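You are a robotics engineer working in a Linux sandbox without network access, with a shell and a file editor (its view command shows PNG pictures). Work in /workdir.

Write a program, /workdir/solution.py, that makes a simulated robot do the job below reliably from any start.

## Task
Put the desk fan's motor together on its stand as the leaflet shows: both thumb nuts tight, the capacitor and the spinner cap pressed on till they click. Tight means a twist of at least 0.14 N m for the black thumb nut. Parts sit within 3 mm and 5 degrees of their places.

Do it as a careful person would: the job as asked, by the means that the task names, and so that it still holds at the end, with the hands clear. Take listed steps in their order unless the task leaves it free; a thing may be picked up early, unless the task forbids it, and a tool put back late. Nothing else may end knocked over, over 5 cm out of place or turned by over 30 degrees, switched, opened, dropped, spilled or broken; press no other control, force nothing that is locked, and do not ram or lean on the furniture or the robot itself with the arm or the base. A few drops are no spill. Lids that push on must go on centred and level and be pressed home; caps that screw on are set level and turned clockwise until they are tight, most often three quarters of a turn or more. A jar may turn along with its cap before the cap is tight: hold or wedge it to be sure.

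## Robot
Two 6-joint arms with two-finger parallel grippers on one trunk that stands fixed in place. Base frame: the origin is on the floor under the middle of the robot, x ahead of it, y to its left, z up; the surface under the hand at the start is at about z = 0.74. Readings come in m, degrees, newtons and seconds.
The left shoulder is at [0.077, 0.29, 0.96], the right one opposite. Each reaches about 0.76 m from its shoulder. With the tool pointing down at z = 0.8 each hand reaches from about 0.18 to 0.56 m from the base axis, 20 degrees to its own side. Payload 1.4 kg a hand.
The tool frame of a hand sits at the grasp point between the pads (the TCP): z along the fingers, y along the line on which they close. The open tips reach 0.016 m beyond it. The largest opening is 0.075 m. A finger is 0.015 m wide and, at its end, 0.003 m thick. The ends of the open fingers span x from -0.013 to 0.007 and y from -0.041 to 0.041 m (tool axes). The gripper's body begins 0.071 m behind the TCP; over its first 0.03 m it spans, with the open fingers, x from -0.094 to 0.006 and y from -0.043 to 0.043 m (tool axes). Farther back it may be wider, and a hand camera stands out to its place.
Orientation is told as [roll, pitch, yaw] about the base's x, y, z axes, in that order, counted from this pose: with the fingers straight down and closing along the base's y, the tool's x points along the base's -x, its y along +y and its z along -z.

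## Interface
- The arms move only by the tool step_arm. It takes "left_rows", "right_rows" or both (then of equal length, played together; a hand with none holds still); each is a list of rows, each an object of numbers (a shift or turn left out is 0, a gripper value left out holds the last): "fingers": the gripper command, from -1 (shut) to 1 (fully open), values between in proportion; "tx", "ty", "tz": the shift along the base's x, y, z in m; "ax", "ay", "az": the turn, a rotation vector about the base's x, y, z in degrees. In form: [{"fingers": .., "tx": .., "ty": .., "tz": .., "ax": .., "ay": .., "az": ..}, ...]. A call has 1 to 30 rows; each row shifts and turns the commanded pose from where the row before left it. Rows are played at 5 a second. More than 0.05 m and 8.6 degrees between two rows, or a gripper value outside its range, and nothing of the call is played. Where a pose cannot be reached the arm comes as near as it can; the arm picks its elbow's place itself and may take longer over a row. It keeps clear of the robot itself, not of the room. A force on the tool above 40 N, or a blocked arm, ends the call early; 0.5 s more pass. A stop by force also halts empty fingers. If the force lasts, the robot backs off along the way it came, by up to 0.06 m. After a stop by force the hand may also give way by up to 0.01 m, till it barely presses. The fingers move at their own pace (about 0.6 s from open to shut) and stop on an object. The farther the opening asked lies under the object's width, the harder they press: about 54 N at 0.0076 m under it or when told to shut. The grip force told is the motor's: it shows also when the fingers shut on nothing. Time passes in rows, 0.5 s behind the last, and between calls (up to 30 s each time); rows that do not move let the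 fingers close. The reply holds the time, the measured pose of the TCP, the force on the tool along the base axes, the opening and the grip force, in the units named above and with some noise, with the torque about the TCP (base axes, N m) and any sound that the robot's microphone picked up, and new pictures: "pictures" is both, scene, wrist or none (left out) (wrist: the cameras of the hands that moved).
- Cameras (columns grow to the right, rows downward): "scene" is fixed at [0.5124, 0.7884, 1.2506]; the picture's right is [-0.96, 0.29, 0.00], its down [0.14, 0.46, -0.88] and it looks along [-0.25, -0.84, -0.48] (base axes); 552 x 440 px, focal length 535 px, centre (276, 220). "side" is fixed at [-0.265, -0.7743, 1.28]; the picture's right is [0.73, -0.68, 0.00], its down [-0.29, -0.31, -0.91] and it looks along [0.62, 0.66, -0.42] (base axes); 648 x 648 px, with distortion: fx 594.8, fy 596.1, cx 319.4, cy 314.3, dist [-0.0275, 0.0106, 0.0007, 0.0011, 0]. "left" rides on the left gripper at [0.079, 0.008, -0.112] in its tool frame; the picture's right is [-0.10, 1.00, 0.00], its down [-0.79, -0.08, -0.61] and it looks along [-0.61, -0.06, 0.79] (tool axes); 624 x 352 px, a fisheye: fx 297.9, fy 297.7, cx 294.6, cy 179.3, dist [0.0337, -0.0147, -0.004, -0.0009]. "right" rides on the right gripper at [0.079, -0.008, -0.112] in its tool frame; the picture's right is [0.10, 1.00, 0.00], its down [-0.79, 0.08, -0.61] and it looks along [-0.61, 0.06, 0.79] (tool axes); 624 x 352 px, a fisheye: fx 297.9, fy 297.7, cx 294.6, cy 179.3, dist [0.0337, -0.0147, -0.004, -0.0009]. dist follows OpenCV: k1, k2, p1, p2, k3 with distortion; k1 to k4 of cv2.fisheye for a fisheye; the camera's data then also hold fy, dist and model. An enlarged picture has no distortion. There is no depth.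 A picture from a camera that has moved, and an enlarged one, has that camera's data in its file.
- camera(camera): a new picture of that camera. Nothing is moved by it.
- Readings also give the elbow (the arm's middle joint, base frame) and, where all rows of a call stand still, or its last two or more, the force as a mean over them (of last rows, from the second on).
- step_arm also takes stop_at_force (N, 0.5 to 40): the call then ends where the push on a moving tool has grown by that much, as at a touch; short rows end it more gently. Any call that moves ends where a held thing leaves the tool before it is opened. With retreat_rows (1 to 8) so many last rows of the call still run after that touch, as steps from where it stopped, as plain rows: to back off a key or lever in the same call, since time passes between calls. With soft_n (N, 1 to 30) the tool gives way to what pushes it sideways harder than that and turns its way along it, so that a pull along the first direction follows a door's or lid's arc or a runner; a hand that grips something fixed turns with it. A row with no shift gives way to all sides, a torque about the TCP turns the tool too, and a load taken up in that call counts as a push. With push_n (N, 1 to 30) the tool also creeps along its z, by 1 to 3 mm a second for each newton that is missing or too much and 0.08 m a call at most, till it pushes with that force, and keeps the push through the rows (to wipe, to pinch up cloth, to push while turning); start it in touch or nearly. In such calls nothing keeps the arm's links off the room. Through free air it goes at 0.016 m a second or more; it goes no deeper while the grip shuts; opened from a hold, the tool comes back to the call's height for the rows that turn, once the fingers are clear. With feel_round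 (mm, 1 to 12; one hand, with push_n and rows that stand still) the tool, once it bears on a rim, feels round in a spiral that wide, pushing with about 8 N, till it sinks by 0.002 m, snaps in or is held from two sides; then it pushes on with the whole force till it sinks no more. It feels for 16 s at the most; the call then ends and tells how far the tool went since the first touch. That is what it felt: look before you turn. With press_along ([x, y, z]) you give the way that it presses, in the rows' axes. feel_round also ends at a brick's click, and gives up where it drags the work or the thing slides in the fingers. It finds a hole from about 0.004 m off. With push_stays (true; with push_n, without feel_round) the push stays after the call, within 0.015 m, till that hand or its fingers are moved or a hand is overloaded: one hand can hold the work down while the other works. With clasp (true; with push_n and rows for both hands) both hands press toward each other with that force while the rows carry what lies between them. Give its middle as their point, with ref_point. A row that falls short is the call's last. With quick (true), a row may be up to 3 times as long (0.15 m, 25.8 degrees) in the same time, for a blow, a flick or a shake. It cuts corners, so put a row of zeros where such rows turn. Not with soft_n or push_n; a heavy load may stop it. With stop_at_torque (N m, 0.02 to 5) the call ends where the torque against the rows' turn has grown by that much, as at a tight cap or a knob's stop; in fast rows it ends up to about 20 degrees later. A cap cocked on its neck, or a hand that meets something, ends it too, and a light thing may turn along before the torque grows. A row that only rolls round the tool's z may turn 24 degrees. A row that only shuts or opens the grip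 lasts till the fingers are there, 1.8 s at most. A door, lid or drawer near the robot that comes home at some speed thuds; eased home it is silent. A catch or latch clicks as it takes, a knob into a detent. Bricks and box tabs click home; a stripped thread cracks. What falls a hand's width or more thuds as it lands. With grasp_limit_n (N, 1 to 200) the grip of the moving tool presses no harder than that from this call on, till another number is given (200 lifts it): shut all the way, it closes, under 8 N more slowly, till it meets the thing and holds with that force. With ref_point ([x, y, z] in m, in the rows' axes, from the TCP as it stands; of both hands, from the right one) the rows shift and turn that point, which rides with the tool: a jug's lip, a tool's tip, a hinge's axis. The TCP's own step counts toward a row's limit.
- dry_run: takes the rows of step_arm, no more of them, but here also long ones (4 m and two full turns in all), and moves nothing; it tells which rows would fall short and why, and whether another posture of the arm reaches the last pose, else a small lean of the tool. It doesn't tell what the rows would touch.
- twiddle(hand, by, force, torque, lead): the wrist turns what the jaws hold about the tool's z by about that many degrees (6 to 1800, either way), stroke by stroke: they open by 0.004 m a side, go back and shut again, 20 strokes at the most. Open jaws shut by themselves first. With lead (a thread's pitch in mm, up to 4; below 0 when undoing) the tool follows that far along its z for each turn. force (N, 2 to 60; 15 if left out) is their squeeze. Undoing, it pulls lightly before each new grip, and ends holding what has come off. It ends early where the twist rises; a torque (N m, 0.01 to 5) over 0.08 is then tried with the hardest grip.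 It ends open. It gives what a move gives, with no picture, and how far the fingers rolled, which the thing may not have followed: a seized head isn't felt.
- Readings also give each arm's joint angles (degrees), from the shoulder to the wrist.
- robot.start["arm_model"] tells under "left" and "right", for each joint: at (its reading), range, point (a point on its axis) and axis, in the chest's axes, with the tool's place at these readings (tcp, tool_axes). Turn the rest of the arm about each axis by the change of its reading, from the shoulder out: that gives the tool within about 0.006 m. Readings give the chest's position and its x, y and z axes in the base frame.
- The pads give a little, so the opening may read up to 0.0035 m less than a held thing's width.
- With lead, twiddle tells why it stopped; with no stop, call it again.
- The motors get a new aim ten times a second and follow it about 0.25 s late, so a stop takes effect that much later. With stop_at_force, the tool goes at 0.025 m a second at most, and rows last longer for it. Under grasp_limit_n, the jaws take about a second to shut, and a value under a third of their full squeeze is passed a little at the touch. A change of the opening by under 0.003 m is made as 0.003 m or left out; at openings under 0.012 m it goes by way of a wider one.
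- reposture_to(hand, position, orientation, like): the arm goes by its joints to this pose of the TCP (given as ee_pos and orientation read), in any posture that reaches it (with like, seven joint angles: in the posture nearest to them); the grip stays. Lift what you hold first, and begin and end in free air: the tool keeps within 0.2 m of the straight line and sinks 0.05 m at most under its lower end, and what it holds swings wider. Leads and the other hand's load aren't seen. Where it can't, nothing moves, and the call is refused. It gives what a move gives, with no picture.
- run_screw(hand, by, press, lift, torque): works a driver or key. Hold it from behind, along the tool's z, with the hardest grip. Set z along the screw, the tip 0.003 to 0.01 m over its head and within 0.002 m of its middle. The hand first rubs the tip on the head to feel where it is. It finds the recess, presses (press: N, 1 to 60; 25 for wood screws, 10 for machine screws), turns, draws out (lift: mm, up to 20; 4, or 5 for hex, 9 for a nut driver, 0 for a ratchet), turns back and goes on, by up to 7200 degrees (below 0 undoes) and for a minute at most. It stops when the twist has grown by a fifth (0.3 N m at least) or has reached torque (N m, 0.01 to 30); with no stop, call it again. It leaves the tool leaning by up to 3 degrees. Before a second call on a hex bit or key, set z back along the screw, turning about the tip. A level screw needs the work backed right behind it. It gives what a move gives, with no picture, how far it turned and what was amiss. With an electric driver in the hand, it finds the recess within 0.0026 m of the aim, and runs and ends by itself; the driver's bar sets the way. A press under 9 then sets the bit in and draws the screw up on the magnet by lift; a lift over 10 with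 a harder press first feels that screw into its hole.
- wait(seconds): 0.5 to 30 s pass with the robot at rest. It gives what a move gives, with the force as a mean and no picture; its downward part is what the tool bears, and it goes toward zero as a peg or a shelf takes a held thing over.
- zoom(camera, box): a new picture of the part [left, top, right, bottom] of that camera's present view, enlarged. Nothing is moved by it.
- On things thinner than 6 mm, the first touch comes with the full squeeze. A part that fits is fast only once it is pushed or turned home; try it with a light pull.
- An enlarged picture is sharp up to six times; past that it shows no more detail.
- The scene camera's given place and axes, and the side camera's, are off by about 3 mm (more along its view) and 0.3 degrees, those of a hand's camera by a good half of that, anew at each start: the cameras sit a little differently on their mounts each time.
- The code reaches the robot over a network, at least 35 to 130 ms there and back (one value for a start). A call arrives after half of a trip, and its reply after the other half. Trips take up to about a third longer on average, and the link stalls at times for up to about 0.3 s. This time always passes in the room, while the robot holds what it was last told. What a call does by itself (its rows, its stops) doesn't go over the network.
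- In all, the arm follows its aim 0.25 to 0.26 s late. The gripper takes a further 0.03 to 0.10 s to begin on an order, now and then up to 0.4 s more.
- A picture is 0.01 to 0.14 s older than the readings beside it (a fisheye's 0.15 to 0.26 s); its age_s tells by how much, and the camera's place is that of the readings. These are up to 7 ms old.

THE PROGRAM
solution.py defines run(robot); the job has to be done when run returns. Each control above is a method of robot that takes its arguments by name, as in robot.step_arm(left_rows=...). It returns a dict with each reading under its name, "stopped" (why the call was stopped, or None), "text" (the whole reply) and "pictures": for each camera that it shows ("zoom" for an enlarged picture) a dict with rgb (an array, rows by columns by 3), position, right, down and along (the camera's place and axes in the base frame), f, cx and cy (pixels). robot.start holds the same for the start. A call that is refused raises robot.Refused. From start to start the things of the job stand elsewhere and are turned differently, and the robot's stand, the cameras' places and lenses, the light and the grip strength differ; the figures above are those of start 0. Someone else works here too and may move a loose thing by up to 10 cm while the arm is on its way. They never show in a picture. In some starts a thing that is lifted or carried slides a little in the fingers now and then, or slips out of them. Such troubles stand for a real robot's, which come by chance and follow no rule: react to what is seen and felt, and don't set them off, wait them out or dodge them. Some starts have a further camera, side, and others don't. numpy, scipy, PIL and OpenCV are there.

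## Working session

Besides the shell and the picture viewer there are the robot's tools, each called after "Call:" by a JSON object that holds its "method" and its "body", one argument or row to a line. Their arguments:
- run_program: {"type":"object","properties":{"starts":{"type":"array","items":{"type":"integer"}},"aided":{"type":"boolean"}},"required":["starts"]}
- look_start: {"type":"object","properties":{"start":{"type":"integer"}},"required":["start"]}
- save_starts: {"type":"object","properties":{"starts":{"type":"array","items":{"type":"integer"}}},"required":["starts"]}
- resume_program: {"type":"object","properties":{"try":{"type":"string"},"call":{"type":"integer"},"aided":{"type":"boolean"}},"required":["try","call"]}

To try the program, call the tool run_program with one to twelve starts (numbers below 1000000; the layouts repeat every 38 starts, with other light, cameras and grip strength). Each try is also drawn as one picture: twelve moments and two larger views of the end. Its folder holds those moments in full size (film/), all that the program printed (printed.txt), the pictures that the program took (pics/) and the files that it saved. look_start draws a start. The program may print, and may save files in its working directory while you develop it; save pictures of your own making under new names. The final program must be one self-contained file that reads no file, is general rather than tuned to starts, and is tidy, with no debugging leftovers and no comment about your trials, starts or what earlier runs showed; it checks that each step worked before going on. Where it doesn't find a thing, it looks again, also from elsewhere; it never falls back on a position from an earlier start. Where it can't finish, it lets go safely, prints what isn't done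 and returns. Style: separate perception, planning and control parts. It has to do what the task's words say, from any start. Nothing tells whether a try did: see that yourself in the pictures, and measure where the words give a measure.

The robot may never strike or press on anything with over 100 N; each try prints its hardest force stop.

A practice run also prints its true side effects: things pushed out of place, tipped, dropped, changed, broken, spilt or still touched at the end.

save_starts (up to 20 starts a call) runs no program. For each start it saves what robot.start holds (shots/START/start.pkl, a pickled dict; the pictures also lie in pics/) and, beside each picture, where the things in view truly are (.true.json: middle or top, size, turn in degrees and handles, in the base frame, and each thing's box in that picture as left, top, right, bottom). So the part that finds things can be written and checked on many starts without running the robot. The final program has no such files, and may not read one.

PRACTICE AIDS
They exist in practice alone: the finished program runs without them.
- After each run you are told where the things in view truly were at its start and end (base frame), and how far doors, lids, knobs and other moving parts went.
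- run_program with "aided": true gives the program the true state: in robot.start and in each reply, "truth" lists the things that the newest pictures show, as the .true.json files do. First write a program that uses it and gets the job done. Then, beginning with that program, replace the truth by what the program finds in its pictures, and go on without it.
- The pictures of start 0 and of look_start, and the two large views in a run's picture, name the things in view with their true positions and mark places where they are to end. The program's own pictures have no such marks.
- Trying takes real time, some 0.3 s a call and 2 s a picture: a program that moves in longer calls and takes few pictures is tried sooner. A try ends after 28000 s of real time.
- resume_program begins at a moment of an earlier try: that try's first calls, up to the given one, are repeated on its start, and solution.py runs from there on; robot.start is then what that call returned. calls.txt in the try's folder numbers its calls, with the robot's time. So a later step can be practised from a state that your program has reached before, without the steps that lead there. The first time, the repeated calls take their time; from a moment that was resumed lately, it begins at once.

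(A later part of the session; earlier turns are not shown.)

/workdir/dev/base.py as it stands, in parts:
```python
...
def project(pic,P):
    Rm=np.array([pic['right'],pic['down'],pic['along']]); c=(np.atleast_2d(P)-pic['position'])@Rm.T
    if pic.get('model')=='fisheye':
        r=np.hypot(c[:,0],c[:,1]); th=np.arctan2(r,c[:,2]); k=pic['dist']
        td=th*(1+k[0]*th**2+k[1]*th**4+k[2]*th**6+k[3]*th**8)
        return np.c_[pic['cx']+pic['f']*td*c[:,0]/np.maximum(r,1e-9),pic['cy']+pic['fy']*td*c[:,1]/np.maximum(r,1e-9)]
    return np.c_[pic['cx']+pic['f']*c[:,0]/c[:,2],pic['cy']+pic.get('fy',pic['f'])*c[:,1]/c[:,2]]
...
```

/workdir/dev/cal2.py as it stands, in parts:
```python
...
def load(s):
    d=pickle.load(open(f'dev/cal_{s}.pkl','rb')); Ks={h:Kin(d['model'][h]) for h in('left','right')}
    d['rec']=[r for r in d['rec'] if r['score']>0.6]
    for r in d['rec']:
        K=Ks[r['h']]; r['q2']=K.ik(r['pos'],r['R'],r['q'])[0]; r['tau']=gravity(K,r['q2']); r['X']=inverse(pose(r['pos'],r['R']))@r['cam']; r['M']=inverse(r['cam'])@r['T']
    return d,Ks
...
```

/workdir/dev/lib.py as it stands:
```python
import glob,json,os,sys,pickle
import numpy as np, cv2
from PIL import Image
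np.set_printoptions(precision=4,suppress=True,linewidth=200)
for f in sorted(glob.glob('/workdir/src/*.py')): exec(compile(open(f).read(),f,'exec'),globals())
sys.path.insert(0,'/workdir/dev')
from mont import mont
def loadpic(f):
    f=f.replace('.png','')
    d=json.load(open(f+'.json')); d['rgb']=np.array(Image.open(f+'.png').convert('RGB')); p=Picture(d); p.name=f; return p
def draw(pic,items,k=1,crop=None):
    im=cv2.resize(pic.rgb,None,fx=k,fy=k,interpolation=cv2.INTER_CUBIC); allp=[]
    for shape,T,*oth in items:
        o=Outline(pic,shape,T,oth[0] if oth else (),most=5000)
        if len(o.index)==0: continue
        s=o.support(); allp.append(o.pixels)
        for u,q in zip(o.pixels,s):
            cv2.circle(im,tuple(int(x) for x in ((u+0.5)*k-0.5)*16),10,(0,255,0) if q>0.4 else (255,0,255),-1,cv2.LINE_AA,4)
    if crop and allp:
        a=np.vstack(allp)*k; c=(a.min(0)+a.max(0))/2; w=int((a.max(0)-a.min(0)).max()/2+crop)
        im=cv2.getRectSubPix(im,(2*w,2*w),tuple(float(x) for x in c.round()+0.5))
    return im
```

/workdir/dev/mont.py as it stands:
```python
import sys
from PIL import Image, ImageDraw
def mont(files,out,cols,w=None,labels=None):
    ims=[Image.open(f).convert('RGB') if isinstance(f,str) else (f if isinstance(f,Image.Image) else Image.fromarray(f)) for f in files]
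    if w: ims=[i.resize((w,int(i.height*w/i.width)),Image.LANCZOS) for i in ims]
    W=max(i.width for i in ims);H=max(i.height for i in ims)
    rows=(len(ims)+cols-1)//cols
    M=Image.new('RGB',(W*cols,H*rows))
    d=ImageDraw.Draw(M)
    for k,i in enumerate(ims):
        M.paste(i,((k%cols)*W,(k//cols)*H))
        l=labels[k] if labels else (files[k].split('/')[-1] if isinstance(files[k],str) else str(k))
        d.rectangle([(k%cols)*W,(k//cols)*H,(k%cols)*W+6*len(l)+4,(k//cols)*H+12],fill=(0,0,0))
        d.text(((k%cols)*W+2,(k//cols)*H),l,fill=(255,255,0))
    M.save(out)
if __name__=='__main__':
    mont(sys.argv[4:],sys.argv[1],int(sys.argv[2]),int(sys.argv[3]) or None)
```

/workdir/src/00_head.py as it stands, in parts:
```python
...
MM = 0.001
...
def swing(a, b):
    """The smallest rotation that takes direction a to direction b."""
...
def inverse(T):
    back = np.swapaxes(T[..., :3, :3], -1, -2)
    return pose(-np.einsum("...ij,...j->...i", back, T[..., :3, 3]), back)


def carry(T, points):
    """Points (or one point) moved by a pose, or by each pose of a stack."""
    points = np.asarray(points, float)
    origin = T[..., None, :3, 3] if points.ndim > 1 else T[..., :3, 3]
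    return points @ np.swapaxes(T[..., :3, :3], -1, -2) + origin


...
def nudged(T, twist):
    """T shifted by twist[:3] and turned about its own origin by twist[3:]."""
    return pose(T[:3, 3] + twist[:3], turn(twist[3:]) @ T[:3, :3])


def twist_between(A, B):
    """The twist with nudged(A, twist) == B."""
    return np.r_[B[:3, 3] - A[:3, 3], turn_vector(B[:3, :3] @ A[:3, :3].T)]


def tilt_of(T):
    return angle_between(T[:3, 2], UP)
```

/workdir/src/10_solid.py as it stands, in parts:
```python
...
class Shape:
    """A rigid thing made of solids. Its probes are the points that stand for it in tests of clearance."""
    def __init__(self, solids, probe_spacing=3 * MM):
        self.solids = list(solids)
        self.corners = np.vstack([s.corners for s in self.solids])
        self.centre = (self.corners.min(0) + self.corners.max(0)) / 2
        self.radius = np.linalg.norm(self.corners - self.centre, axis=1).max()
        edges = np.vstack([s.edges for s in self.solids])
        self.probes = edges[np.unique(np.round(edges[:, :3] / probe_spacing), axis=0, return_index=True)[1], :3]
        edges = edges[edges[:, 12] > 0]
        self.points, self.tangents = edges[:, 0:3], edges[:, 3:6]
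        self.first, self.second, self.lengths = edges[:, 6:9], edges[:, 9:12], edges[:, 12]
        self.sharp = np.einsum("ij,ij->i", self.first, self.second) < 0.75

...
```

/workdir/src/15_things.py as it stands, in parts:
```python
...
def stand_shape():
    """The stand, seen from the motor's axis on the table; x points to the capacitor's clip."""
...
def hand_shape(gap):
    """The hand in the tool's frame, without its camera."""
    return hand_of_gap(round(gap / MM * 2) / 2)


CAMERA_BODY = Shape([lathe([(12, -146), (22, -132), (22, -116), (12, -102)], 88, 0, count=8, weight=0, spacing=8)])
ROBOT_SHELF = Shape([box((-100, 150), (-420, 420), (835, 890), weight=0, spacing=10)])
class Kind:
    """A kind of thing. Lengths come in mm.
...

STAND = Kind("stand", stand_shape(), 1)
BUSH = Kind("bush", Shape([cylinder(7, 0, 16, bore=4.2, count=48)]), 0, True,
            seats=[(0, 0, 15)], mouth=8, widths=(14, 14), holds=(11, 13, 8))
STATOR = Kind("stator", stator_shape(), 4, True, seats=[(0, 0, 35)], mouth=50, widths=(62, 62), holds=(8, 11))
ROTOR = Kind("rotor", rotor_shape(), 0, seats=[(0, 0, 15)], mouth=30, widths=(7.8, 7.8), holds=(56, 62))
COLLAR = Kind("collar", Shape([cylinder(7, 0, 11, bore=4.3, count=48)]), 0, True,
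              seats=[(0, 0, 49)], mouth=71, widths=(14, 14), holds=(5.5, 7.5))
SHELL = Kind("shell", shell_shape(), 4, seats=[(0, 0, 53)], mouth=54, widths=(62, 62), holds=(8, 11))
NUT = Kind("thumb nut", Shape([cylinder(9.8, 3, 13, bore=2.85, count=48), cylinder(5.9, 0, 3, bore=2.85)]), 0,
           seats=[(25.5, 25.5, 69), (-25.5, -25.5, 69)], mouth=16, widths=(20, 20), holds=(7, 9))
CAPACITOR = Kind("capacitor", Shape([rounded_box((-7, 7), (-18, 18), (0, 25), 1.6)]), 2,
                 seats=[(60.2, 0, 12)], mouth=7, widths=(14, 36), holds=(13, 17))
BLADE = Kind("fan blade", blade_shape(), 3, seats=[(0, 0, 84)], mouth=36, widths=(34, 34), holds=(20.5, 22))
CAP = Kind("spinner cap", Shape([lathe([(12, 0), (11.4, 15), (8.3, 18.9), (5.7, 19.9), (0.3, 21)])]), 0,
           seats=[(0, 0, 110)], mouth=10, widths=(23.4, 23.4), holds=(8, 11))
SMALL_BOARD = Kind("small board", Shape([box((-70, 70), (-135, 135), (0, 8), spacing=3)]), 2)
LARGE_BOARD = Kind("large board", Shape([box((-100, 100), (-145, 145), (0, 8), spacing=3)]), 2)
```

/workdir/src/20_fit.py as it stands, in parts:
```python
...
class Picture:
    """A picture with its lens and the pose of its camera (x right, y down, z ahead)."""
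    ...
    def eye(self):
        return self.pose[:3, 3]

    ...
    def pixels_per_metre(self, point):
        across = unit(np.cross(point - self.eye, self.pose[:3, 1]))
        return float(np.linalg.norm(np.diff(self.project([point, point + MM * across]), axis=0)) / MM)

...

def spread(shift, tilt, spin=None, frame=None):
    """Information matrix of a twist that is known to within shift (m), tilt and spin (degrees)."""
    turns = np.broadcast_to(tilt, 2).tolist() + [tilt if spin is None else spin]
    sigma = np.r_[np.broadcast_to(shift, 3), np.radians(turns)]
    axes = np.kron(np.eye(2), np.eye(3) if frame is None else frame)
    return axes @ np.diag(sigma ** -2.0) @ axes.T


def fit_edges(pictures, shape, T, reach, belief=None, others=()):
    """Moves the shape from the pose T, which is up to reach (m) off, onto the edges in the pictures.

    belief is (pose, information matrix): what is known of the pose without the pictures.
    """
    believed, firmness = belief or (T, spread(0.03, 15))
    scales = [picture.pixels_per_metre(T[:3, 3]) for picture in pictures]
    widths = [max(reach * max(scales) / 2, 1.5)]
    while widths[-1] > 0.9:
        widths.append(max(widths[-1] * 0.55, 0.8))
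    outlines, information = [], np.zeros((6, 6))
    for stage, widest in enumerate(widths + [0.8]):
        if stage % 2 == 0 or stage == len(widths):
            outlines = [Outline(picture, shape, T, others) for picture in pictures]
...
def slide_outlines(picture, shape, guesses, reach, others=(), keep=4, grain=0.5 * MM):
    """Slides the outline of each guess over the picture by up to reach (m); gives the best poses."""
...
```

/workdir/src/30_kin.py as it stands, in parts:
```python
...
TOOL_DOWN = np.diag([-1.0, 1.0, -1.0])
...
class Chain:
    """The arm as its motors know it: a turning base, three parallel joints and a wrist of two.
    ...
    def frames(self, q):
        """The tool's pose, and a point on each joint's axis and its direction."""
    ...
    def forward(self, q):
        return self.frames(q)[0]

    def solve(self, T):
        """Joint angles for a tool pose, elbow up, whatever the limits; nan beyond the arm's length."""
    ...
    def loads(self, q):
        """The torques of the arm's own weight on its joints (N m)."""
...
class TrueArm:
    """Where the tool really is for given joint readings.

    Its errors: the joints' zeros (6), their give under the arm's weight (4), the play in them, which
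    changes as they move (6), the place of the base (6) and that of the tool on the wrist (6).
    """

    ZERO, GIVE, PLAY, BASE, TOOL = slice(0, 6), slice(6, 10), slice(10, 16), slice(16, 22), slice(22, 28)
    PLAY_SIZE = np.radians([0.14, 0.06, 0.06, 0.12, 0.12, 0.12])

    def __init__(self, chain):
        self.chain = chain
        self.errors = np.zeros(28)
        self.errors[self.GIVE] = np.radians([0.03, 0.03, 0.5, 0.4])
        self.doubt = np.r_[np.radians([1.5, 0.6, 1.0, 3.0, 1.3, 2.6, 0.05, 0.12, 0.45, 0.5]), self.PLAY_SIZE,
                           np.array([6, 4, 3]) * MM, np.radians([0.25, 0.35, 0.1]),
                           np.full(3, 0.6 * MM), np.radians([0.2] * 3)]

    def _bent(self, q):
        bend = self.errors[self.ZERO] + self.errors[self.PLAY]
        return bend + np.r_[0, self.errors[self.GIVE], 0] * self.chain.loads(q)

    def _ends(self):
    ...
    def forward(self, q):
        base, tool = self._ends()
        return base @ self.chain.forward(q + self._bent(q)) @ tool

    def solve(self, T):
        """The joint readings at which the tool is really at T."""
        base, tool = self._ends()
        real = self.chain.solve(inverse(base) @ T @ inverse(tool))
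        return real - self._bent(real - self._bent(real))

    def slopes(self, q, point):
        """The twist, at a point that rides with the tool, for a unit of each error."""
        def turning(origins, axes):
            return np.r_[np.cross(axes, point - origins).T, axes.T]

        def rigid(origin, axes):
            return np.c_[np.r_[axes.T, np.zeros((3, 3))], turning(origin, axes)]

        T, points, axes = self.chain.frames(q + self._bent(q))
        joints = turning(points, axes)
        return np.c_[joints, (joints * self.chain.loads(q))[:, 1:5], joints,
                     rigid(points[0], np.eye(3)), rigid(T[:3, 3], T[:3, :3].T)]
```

```bash
cd /workdir && python3 - <<'E'
import re
s=open('src/15_things.py').read()
s=s.replace('''SMALL_BOARD = Kind("small board", Shape([box((-70, 70), (-135, 135), (0, 8), spacing=3)]), 2)
LARGE_BOARD = Kind("large board", Shape([box((-100, 100), (-145, 145), (0, 8), spacing=3)]), 2)
''','''SMALL_BOARD = Kind("small board", Shape([box((-135, 135), (-70, 70), (0, 8), spacing=3)], 8 * MM), 2)
LARGE_BOARD = Kind("large board", Shape([box((-145, 145), (-100, 100), (0, 8), spacing=3)], 8 * MM), 2)
''')
s=s.replace('STAND = Kind("stand", stand_shape(), 1)','STAND = Kind("stand", stand_shape(), 1, widths=(62, 62), holds=(19,))')
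open('src/15_things.py','w').write(s)
s=open('src/30_kin.py').read()
s=s.replace('''    changes as they move (6), the place of the base (6) and that of the tool on the wrist (6).
    """
''','''    changes as they move (6), the place of the base (6) and that of the tool on the wrist (6).
    The first joint bears no weight, so it trails its motor by its backlash either way.
    """
''')
s=s.replace('''    PLAY_SIZE = np.radians([0.14, 0.06, 0.06, 0.12, 0.12, 0.12])
''','''    PLAY_SIZE = np.radians([0.06, 0.05, 0.05, 0.12, 0.12, 0.12])
    BACKLASH = np.radians(0.12)
''')
s=s.replace('''        self.chain = chain
        self.errors''','''        self.chain, self.trail = chain, 0.0
        self.errors''')
s=s.replace('''        return bend + np.r_[0, self.errors[self.GIVE], 0] * self.chain.loads(q)
''','''        return bend + np.r_[0, self.errors[self.GIVE], 0] * self.chain.loads(q) - self.trail * np.eye(6)[0]

    def follow(self, motion):
        """Takes note of a motion of the joints."""
        self.trail = float(np.clip(self.trail + motion[0], -self.BACKLASH, self.BACKLASH))
''')
s=s.replace('''        def turning(origins, axes):
            return np.r_[np.cross(axes, point - origins).T, axes.T]

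        def rigid(origin, axes):
            return np.c_[np.r_[axes.T, np.zeros((3, 3))], turning(origin, axes)]

        T, points, axes = self.chain.frames(q + self._bent(q))
        joints = turning(points, axes)
        return np.c_[joints, (joints * self.chain.loads(q))[:, 1:5], joints,
                     rigid(points[0], np.eye(3)), rigid(T[:3, 3], T[:3, :3].T)]''','''        T, points, axes = self.chain.frames(q + self._bent(q))
        joints = np.r_[np.cross(axes, point - points).T, axes.T]
        return np.c_[joints, (joints * self.chain.loads(q))[:, 1:5], joints, lever(point - points[0]),
                     lever(point - T[:3, 3]) @ both(T[:3, :3])]
''')
open('src/30_kin.py','w').write(s)
s=open('src/00_head.py').read()
s=s.replace('''def tilt_of(T):''','''def lever(offset):
    """Turns a twist into that of a point at this offset."""
    return np.block([[np.eye(3), np.cross(offset, np.eye(3))], [np.zeros((3, 3)), np.eye(3)]])


def both(rotation):
    """Rotates both halves of a twist."""
    return np.kron(np.eye(2), rotation)


def doubt_of(shift, tilt, spin=None, frame=np.eye(3)):
    """Covariance of a twist that is known to within shift (m), tilt and spin (degrees)."""
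    angles = np.broadcast_to(tilt, 2).tolist() + [tilt if spin is None else spin]
    return both(frame) @ np.diag(np.r_[np.broadcast_to(shift, 3), np.radians(angles)] ** 2) @ both(frame).T


def tilt_of(T):''')
open('src/00_head.py','w').write(s)
s=open('src/20_fit.py').read()
a=s.index('def spread('); b=s.index('def fit_edges')
s=s[:a]+s[b:]
s=s.replace('belief or (T, spread(0.03, 15))','belief or (T, np.linalg.inv(doubt_of(0.03, 15)))')
open('src/20_fit.py','w').write(s.rstrip()+'\n')
E
cat > src/35_world.py <<'E'
# ======================================================================================
# What is believed of the room
# ======================================================================================

TABLE = 0.74
BOARD_TOP = TABLE + 8 * MM
KINDS = (STAND, SMALL_BOARD, LARGE_BOARD, BUSH, STATOR, ROTOR, COLLAR, SHELL, NUT, NUT, CAPACITOR, BLADE, CAP)
STATES = 2 * 28 + 6 * len(KINDS)


class Room:
    pose = np.eye(4)

    def slopes(self, point):
        return np.zeros((6, STATES))


ROOM = Room()


def read_pose(readings, side):
    rotation = Rotation.from_euler("xyz", readings[side + "_orientation"], degrees=True).as_matrix()
    return pose(readings[side + "_ee_pos"], rotation @ TOOL_DOWN)


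class Hand:
    """An arm's joint readings (q), its opening, its camera's place on it and what it holds."""

    def __init__(self, side, start, states):
        self.side, self.states = side, states
        self.chain = Chain(start["arm_model"][side], np.array(start["chest position"]))
        self.model = TrueArm(self.chain)
        self.base = self.chain.points[0]
        self.lens = Picture(start["pictures"][side])
        self.told_mount = inverse(read_pose(start, side)) @ self.lens.pose
        self.mount = self.told_mount
        self.q, self.gap = self.chain.solve(read_pose(start, side)), start[side + "_finger_gap"]
        self.q_when_seen = self.q
        self.load = None

    @property
    def pose(self):
        return self.model.forward(self.q)

    def bodies(self):
        T = self.pose
        return [(hand_shape(self.gap), T), (CAMERA_BODY, T)]

    def slopes(self, point):
        out = np.zeros((6, STATES))
        out[:, self.states] = self.model.slopes(self.q, point)
        return out

    def correct(self, step):
        self.model.errors += step[self.states]


class Thing:
    """A thing of the job. Its pose is kept in the frame of its parent: the room, the stand or a hand."""

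    def __init__(self, kind, states):
        self.kind, self.shape, self.states = kind, kind.shape, states
        self.parent, self.local = ROOM, None

    @property
    def found(self):
        return self.local is not None

    @property
    def pose(self):
        return self.parent.pose @ self.local

    @property
    def centre(self):
        return carry(self.pose, self.shape.centre)

    def slopes(self, point):
        out = self.parent.slopes(point)
        out[:, self.states] = lever(point - self.pose[:3, 3]) @ both(self.parent.pose[:3, :3])
        return out

    def correct(self, step):
        if self.found:
            self.local = nudged(self.local, step[self.states])


class World:
    """A Kalman filter over the errors of both arms and the poses of the things."""

    def __init__(self, start):
        self.hands = [Hand(side, start, slice(28 * k, 28 * k + 28)) for k, side in enumerate(("left", "right"))]
        self.things = [Thing(kind, slice(56 + 6 * k, 62 + 6 * k)) for k, kind in enumerate(KINDS)]
        self.stand, self.boards, self.parts = self.things[0], self.things[1:3], self.things[3:]
        self.fixtures = [(ROBOT_SHELF, np.eye(4))]
        self.covariance = np.diag(np.r_[np.tile(self.hands[0].model.doubt, 2), np.zeros(STATES - 56)] ** 2)

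    def of_kind(self, kind):
        return [thing for thing in self.things if thing.kind is kind]

    def bodies(self, *left_out):
        return [(thing.shape, thing.pose) for thing in self.things if thing.found and thing not in left_out]

    def place(self, thing, parent, T, doubt):
        """Starts afresh with the thing at T on its parent; doubt is a covariance in the room's axes."""
        thing.parent, thing.local = parent, inverse(parent.pose) @ T
        self.covariance[thing.states, :] = self.covariance[:, thing.states] = 0
        self.loosen(thing, doubt)

    def loosen(self, thing, doubt):
        axes = both(thing.parent.pose[:3, :3])
        self.covariance[thing.states, thing.states] += axes.T @ doubt @ axes

    def _slopes(self, thing, observer):
        point = thing.pose[:3, 3]
        return thing.slopes(point) - observer.slopes(point)

    def doubt(self, thing, observer):
        """Covariance of the thing's pose as it would show to the observer."""
        slopes = self._slopes(thing, observer)
        return slopes @ self.covariance @ slopes.T

    def forget_play(self, hand):
        """The farther an arm has moved since its last picture, the less is known of the play in it."""
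        kept = np.exp(-0.03 - np.abs(hand.q - hand.q_when_seen).sum() / np.radians(50))
        play = np.arange(STATES)[hand.states][TrueArm.PLAY]
        hand.model.errors[TrueArm.PLAY] *= kept
        self.covariance[play, :] *= kept
        self.covariance[:, play] *= kept
        self.covariance[play, play] += (1 - kept ** 2) * TrueArm.PLAY_SIZE ** 2
        hand.q_when_seen = hand.q

    def observe(self, thing, observer, T, information):
        """Takes in that the thing shows at T from where the observer is believed to be."""
        seen, axes = inverse(observer.pose) @ T, observer.pose[:3, :3]
        done = np.zeros(STATES)
        for _ in range(3):
            turned = both(observer.pose[:3, :3] @ axes.T)
            weight, slopes = turned @ information @ turned.T, self._slopes(thing, observer)
            shared = self.covariance @ slopes.T
            gain = shared @ np.linalg.solve(weight @ slopes @ shared + np.eye(6), weight)
            step = gain @ (twist_between(thing.pose, observer.pose @ seen) + slopes @ done) - done
            for item in self.hands + self.things:
                item.correct(step)
            done += step
        self.covariance -= gain @ shared.T
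        self.covariance = (self.covariance + self.covariance.T) / 2
E
cat > dev/t_ekf.py <<'E'
from lib import *
import copy
def test(s,verbose=False):
    st=pickle.load(open(f'shots/{s}/start.pkl','rb')); d=pickle.load(open(f'dev/cal_{s}.pkl','rb'))
    if verbose: print(d.keys(), d['rec'][0].keys())
    return st,d
st,d=test(0,True); print({k:(v if np.size(v)<20 else '...') for k,v in d['rec'][0].items()})
E
python3 dev/t_ekf.py; cat dev/cal1.py; sed -n 1,22p dev/cal2.py
```

```text
dict_keys(['T0', 'rec', 'model', 'start']) dict_keys(['h', 'file', 'pos', 'R', 'q', 'qprev', 'cam', 'T', 'score', 'share', 'info'])
{'h': 'left', 'file': 'runs/007_start0/pics/004_zoom', 'pos': array([0.3309, 0.1431, 0.9747]), 'R': array([[-0.9103,  0.2121,  0.3554],
       [ 0.2354,  0.9716,  0.0232],
       [-0.3404,  0.1048, -0.9344]]), 'q': array([ 34.2,   2.4, 103.1,  57.7, 102.7,  19. ]), 'qprev': array([29. , 11.6, 90.6, 76.9, 89.6, 28.9]), 'cam': array([[ 0.2985,  0.4812,  0.8242,  0.2202],
       [ 0.9443, -0.2745, -0.1818,  0.1669],
       [ 0.1387,  0.8325, -0.5363,  1.054 ],
       [ 0.    ,  0.    ,  0.    ,  1.    ]]), 'T': array([[ 0.3728, -0.9256, -0.066 ,  0.4048],
       [ 0.9275,  0.3697,  0.0548, -0.0578],
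       [-0.0264, -0.0817,  0.9963,  0.7629],
       [ 0.    ,  0.    ,  0.    ,  1.    ]]), 'score': 0.7752653698710249, 'share': np.float64(1.0), 'info': '...'}
from m_stand import *
from base import Kin, rpy
par=pickle.load(open('dev/stand2.pkl','rb'))[0]
par.update(x1=85,hy=55,po=25.5,sh=31)
sh=build(par)
out={}
for s in sys.argv[1:]:
    D=f'runs/007_start{s}/'; L=pickle.load(open(D+'log.pkl','rb'))
    st=[t for t in L[0][3]['truth'] if t['name']=='blue motor stand'][0]
    T0=pose([*st['centre'][:2],0.74],yawed(st['yaw']))@pose([-0.0125,0,0])
    files=sorted(glob.glob(D+'pics/*_zoom.png')); k=0; last=None; rec=[]; prev=None
    for n,name,kw,d in L:
        if name=='zoom':
            h=kw['camera']; p=loadpic(files[k]); k+=1
            pos=np.array(last[h+'_ee_pos']); R=rpy(*last[h+'_orientation'])
            az=np.arctan2(pos[1]-(0.3 if h=='left' else -0.3),pos[0]-0.06)
            C=pose(pos,about([-np.sin(az),np.cos(az),0],3.5))@pose(-pos)
            T=inverse(C)@T0
            gs=[pose(p.eye+(T[:3,3]-p.eye)*s_,yawed(a)@T[:3,:3]) for s_ in (0.92,0.96,1,1.04,1.08) for a in (-4,0,4)]
            c=slide_outlines(p,sh,gs,0.05,grain=0.001)
            f=max([fit_edges([p],sh,g,0.004) for g in c],key=lambda f:f.score)
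            f=fit_edges([p],sh,f.pose,0.001)
            rec.append(dict(h=h,file=p.name,pos=pos,R=R,q=np.array(last[h+'_joint angles'])[Kin.J],qprev=np.array(prev[h+'_joint angles'])[Kin.J],cam=p.pose,T=f.pose,score=f.score,share=f.share,info=f.information))
            print(s,h,round(f.score,2),round(f.share,2),twist_between(T0,f.pose)*np.r_[[1000]*3,[57.3]*3])
        else: prev=last; last=d
    pickle.dump(dict(T0=T0,rec=rec,model=L[0][3]['arm_model'],start=L[0][3]),open(f'dev/cal_{s}.pkl','wb'))
from lib import *
from base import Kin, rpy
from scipy.optimize import least_squares
def fkT(K,q):
    p,R,pts,axs=K.fk(q); return pose(p,R),pts,axs
def gravity(K,q):
    T,pts,axs=fkT(K,q)
    cs=[(1.3,(pts[1]+pts[2])/2,1),(1.0,(pts[2]+pts[3])/2,2),(0.45,(pts[3]+pts[4])/2,3),(0.4,pts[4]*0.3+pts[5]*0.7,4),(0.75,carry(T,[-0.035,0,-0.1]),5)]
    tau=np.zeros(6)
    for m,c,l in cs:
        for j in range(l+1): tau[j]+=np.cross(c-pts[j],[0,0,-9.81*m])@axs[j]
    return tau
def load(s):
    d=pickle.load(open(f'dev/cal_{s}.pkl','rb')); Ks={h:Kin(d['model'][h]) for h in('left','right')}
    d['rec']=[r for r in d['rec'] if r['score']>0.6]
    for r in d['rec']:
        K=Ks[r['h']]; r['q2']=K.ik(r['pos'],r['R'],r['q'])[0]; r['tau']=gravity(K,r['q2']); r['X']=inverse(pose(r['pos'],r['R']))@r['cam']; r['M']=inverse(r['cam'])@r['T']
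    return d,Ks
def fit(s,feat,sig,verbose=False,floor=(0.0004,0.1)):
    d,Ks=load(s); nf=len(sig); n=12+nf
    def pred(x,r):
        o=3+(n if r['h']=='right' else 0); y=x[o:o+n]
```

```bash
cd /workdir && cat > src/40_eyes.py <<'E'
# ======================================================================================
# Measuring things with the hand cameras
# ======================================================================================

GOOD_FIT = 0.5


def sober(fit, thing, eye):
    """The information in a fit, less what small faults of the shape and the lens take from it."""
    shape, T = thing.shape, fit.pose
    centre = carry(T, shape.centre)
    distance = np.linalg.norm(centre - eye)
    depth = distance * (0.001 + 0.04 * MM / shape.radius)
    floor = doubt_of((0.1 * MM, 0.1 * MM, depth), 0.06 + np.degrees(0.08 * MM / shape.radius),
                     frame=swing(UP, centre - eye))
    if thing.kind.fold == 0:
        floor += doubt_of(0, 0, 90, T[:3, :3])
    floor = lever(T[:3, 3] - centre) @ floor @ lever(T[:3, 3] - centre).T
    return np.linalg.solve(np.eye(6) + fit.information @ floor, fit.information)


def reach_of(shape, T, doubt):
    """How far the shape's edges may lie from where they are expected."""
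    moves = [lever(corner - T[:3, 3])[:3] for corner in carry(T, shape.hull[::max(1, len(shape.hull) // 12)])]
    return 2.5 * np.sqrt(max(np.linalg.eigvalsh(move @ doubt @ move.T)[-1] for move in moves))


class Eyes:
    def __init__(self, robot, world):
        self.robot, self.world = robot, world
        self.random = np.random.default_rng(0)

    def adopt(self, hand, data):
        picture = Picture(data)
        picture.hand = hand
        hand.q = hand.chain.solve(picture.pose @ inverse(hand.told_mount))
        self.world.forget_play(hand)
        return self.aligned(picture)

    def aligned(self, picture):
        """Puts the picture's camera where it is now believed to be."""
        picture.pose = picture.hand.pose @ picture.hand.mount
        picture.blockers = [body for hand in self.world.hands for body in hand.bodies()[:1 + (hand is not picture.hand)]]
        return picture

    def wide(self, hand):
        return self.adopt(hand, self.robot.camera(camera=hand.side)["pictures"][hand.side])

    def zoom(self, hand, points, margin):
        """An enlarged picture of these points and the margin (m) around them; None if they are out of view."""
        lens = hand.lens
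        lens.pose = hand.pose @ hand.mount
        pixels = lens.project(points)
        margin *= lens.pixels_per_metre(np.mean(points, axis=0))
        low, high = np.maximum(pixels.min(0) - margin, 0), np.minimum(pixels.max(0) + margin, lens.size)
        if np.any(high - low < 8):
            return None
        half = np.minimum(np.maximum((high - low) / 2, 52), lens.size / 2)
        middle = np.clip((low + high) / 2, half, lens.size - half)
        corners = [int(round(value)) for value in np.r_[middle - half, middle + half]]
        return self.adopt(hand, self.robot.zoom(camera=hand.side, box=corners)["pictures"]["zoom"])

    def close_up(self, hand, thing):
        doubt = self.world.doubt(thing, hand)
        margin = reach_of(thing.shape, thing.pose, doubt) + 3 * MM
        return self.zoom(hand, carry(thing.pose, thing.shape.hull), margin)

    def match(self, picture, thing):
        """The best fit of a thing near where it is expected."""
        self.aligned(picture)
        shape, T, others = thing.shape, thing.pose, self.world.bodies(thing)
        doubt = self.world.doubt(thing, picture.hand)
        reach = reach_of(shape, T, doubt)
        belief = T, np.linalg.inv(4 * doubt + doubt_of(0.5 * MM, 0.5))
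        starts = [T]
        if reach > 4 * MM:
            twists = self.random.multivariate_normal(np.zeros(6), doubt, int(min(reach / MM, 30)))
            guesses = [T] + [nudged(T, twist) for twist in twists]
            starts += slide_outlines(picture, shape, guesses, reach, others, 3, max(0.5 * MM, shape.radius / 100))
        fits = [fit_edges([picture], shape, start, min(reach + 0.5 * MM, 4 * MM), belief, others) for start in starts]
        return max(fits, key=lambda fit: fit.score)

    def accept(self, picture, thing, fit):
        self.world.observe(thing, picture.hand, fit.pose, sober(fit, thing, picture.eye))

    def measure(self, hand, thing, picture=None):
        """Looks at a thing where it is expected and takes in what shows; tells whether it was there."""
        picture = picture or self.close_up(hand, thing)
        if picture is None:
            return False
        fit = self.match(picture, thing)
        if fit.score < GOOD_FIT or fit.share < 0.15:
            return False
        self.accept(picture, thing, fit)
        return True

    def calibrate(self, hand):
        """Finds the camera's true place on the hand from the open fingers."""
        fingers = hand_shape(hand.gap)
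        tips = [(x, side * 0.045, z) for x, z in ((0.007, 0.016), (-0.03, -0.015)) for side in (1, -1)]
        picture = self.zoom(hand, carry(hand.pose, tips), 8 * MM)
        picture.blockers = []
        belief = hand.pose, np.linalg.inv(doubt_of(2 * MM, 0.2))
        fit = fit_edges([picture], fingers, hand.pose, 5 * MM, belief)
        if fit.score > GOOD_FIT:
            hand.mount = inverse(fit.pose) @ picture.pose
        return fit
E
python3 - <<'E'
s=open('/workdir/src/10_solid.py').read()
s=s.replace('''        self.radius = np.linalg.norm(self.corners - self.centre, axis=1).max()
        edges = np.vstack''','''        self.radius = np.linalg.norm(self.corners - self.centre, axis=1).max()
        self.hull = self.corners[ConvexHull(self.corners).vertices]
        edges = np.vstack''')
open('/workdir/src/10_solid.py','w').write(s)
E
cat > dev/t_ekf.py <<'E'
from lib import *
import time
from base import Kin
SC=np.r_[[1000]*3,[57.3]*3]; np.set_printoptions(precision=2)
for s in sys.argv[1:]:
    st=pickle.load(open(f'shots/{s}/start.pkl','rb')); d=pickle.load(open(f'dev/cal_{s}.pkl','rb'))
    w=World(st); e=Eyes(None,w); w.place(w.stand,ROOM,d['T0'],doubt_of((.01,.01,.0001),0.02,3))
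    for r in d['rec']:
        h=w.hands[r['h']=='right']; dd=json.load(open(r['file']+'.json')); dd['rgb']=np.array(Image.open(r['file']+'.png').convert('RGB'))
        h.model.follow(np.radians(r['q']-r['qprev'])); t=time.time()
        p=e.adopt(h,dd); f=e.match(p,w.stand); inn=twist_between(w.stand.pose,f.pose); D=w.doubt(w.stand,h)+np.linalg.inv(sober(f,w.stand,p.eye)+1e-3*np.eye(6))
        print(s,r['h'][0],'%.2f %.2f'%(f.score,f.share),inn*SC,np.sqrt(np.diag(D))*SC,'chi %.1f t %.1f'%(inn@np.linalg.solve(D,inn),time.time()-t))
        if f.score>.5: e.accept(p,w.stand,f)
    print(twist_between(d['T0'],w.stand.pose)*SC)
E
OMP_NUM_THREADS=1 python3 dev/t_ekf.py 0 12
```

```text
0 l 0.76 1.00 [  6.41 -26.24  19.26  -2.78  -3.31  -0.69] [28.36 22.29 14.96  2.34  2.87  4.17] chi 3.7 t 1.8
0 l 0.76 1.00 [ 0.61 -0.14 -0.03 -0.24 -0.07 -0.04] [3.16 1.12 1.22 0.27 0.47 0.23] chi 1.1 t 0.9
0 l 0.76 1.00 [-0.9   0.51  1.07  0.16 -0.13 -0.09] [2.2  1.61 1.85 0.29 0.38 0.25] chi 2.8 t 1.0
0 l 0.74 1.00 [-1.19  0.99 -0.37 -0.17  0.01 -0.01] [1.75 1.95 1.66 0.29 0.31 0.22] chi 2.1 t 0.9
0 l 0.74 1.00 [-0.1   0.06  0.61 -0.09 -0.03  0.06] [1.65 1.36 1.14 0.28 0.27 0.2 ] chi 0.7 t 0.8
0 l 0.76 1.00 [-0.15  1.38 -0.12 -0.07 -0.14  0.06] [1.59 1.34 0.95 0.25 0.27 0.21] chi 3.9 t 0.9
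0 l 0.75 0.99 [-0.04  1.08 -0.12  0.13  0.06 -0.09] [1.48 1.57 1.53 0.26 0.28 0.21] chi 1.1 t 0.8
0 l 0.78 1.00 [ 0.54 -0.31  0.13  0.06  0.04  0.02] [1.49 1.3  1.02 0.24 0.25 0.2 ] chi 0.7 t 0.7
0 l 0.07 1.00 [-2.5   1.42 -1.35  0.1   0.13  0.35] [1.54 1.5  1.65 0.82 0.66 0.35] chi 5.4 t 0.7
0 l 0.77 1.00 [-6.74  2.98 -3.8   0.37  0.92  0.12] [1.45 1.23 0.89 0.25 0.27 0.2 ] chi 39.7 t 0.8
0 l 0.71 0.94 [ 3.94 -3.21  2.62 -0.22 -0.33  0.05] [1.19 1.14 1.   0.25 0.25 0.2 ] chi 24.4 t 0.2
0 r 0.72 1.00 [10.83  7.38 10.28  2.12 -1.24 -0.92] [27.76 15.42 10.79  1.59  3.53  2.86] chi 2.3 t 1.8
0 r 0.68 0.96 [ 0.6   0.53  0.6   0.11  0.01 -0.09] [1.6  1.32 1.06 0.27 0.3  0.23] chi 0.9 t 0.8
0 r 0.71 0.54 [ 0.11  2.5   0.93  0.64  0.16 -0.21] [1.64 1.97 1.43 0.39 0.3  0.23] chi 5.8 t 0.9
0 r 0.72 1.00 [-1.34 -1.14 -0.26 -0.19 -0.08  0.01] [1.46 1.18 0.98 0.23 0.26 0.22] chi 3.0 t 0.3
0 r 0.71 1.00 [ 1.58 -1.44  0.31 -0.06 -0.19  0.03] [1.82 1.59 1.39 0.28 0.32 0.23] chi 2.7 t 0.9
0 r 0.67 0.99 [ 0.52 -0.59 -0.99 -0.05  0.    0.07] [1.32 1.12 1.14 0.22 0.26 0.2 ] chi 1.6 t 0.3
0 r 0.66 1.00 [ 1.94 -0.84  0.23  0.07 -0.02 -0.15] [1.45 1.35 1.09 0.25 0.27 0.21] chi 3.8 t 0.8
0 r 0.67 0.99 [ 0.17  3.45  2.18  0.14  0.01 -0.05] [1.7  1.62 0.91 0.28 0.33 0.2 ] chi 11.3 t 1.0
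0 r 0.77 0.54 [-1.21  1.55  0.63 -0.1   0.44  0.04] [1.58 1.41 0.97 0.32 0.33 0.22] chi 5.1 t 0.8
0 r 0.71 0.99 [ 1.98  1.02  0.32 -0.08 -0.23 -0.21] [1.4  1.37 0.83 0.26 0.25 0.19] chi 4.4 t 0.3
0 r 0.75 0.98 [ 0.85  1.79  0.83  0.21  0.1  -0.14] [1.23 1.31 0.88 0.24 0.24 0.19] chi 5.0 t 0.3
[-13.22  -0.43   0.01   0.     0.     0.86]
12 l 0.76 1.00 [-0.73 -0.34 -4.63  0.61 -0.52 -0.63] [30.55 16.61  8.82  1.37  3.34  4.24] chi 0.6 t 2.1
12 l 0.74 1.00 [ 0.91 -1.72  0.73 -0.25 -0.24 -0.08] [2.34 2.34 1.24 0.36 0.34 0.25] chi 1.1 t 1.0
12 l 0.79 0.99 [ 1.59 -1.38  2.43 -0.35 -0.17 -0.  ] [2.08 2.01 1.39 0.34 0.32 0.22] chi 5.1 t 0.9
12 l 0.72 1.00 [ 0.45 -0.6  -0.4  -0.13 -0.14 -0.06] [1.42 1.33 0.84 0.27 0.28 0.21] chi 1.0 t 0.3
12 l 0.80 1.00 [-3.22 -1.54 -0.57 -0.46 -0.1  -0.12] [1.56 1.61 1.26 0.33 0.34 0.21] chi 8.1 t 0.8
12 l 0.80 1.00 [-2.15  0.24  0.87  0.31  0.03 -0.22] [1.72 1.67 1.29 0.31 0.36 0.23] chi 7.3 t 1.2
12 l 0.79 1.00 [-0.9  -0.04  0.87  0.15  0.02 -0.06] [1.17 1.1  0.81 0.22 0.24 0.2 ] chi 4.0 t 0.3
12 l 0.76 1.00 [-0.63 -0.25 -0.45 -0.02  0.01 -0.11] [1.19 1.08 0.73 0.22 0.24 0.19] chi 1.2 t 0.3
12 l 0.74 0.98 [ 0.02  0.08  0.73  0.   -0.03 -0.05] [1.23 1.08 0.68 0.21 0.22 0.18] chi 1.4 t 0.3
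12 l 0.77 0.99 [-0.78  0.42  0.54  0.03  0.13  0.01] [1.36 1.12 0.89 0.22 0.25 0.2 ] chi 1.7 t 0.3
12 l 0.74 1.00 [-0.69 -0.49 -0.48 -0.09  0.28  0.09] [1.19 1.02 0.83 0.24 0.26 0.19] chi 2.2 t 0.3
12 r 0.77 1.00 [ 9.1   7.47  2.29 -0.43 -3.36  1.35] [26.58 16.22 14.53  1.73  3.59  2.72] chi 2.7 t 1.9
12 r 0.74 1.00 [-0.28  1.29  1.2   0.13  0.16 -0.  ] [1.61 1.96 2.12 0.43 0.31 0.29] chi 1.7 t 1.2
12 r 0.76 1.00 [ 0.25 -2.8  -1.84 -0.4   0.19  0.03] [1.41 1.63 1.26 0.3  0.26 0.23] chi 4.8 t 1.2
12 r 0.77 1.00 [ 0.07 -0.48  0.   -0.09  0.04 -0.14] [1.22 1.32 1.42 0.26 0.24 0.21] chi 0.7 t 1.2
12 r 0.74 0.96 [ 0.62  0.07 -0.08 -0.06 -0.02  0.08] [1.43 1.19 1.08 0.25 0.27 0.22] chi 0.8 t 1.1
12 r 0.74 1.00 [0.44 0.12 0.78 0.   0.04 0.06] [1.15 1.16 0.85 0.23 0.23 0.2 ] chi 1.6 t 0.4
12 r 0.75 1.00 [ 0.08 -0.58 -0.77  0.07 -0.07  0.1 ] [1.44 1.29 1.2  0.28 0.29 0.21] chi 1.7 t 1.3
12 r 0.82 0.98 [ 0.06 -0.57  1.33 -0.05  0.02  0.07] [1.14 1.1  0.78 0.25 0.27 0.2 ] chi 5.0 t 0.4
12 r 0.71 0.91 [-0.69  1.2   1.11  0.43  0.06  0.05] [1.28 1.33 0.79 0.26 0.25 0.2 ] chi 4.6 t 1.1
12 r 0.77 1.00 [ 0.29 -0.01 -1.16 -0.18 -0.06  0.1 ] [1.23 1.15 0.89 0.2  0.21 0.19] chi 2.9 t 0.3
12 r 0.70 0.99 [-1.14  1.29  0.37  0.24  0.04  0.1 ] [1.19 1.18 0.83 0.25 0.24 0.2 ] chi 2.8 t 0.4
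[-6.49 -1.39  0.   -0.    0.   -0.15]
```

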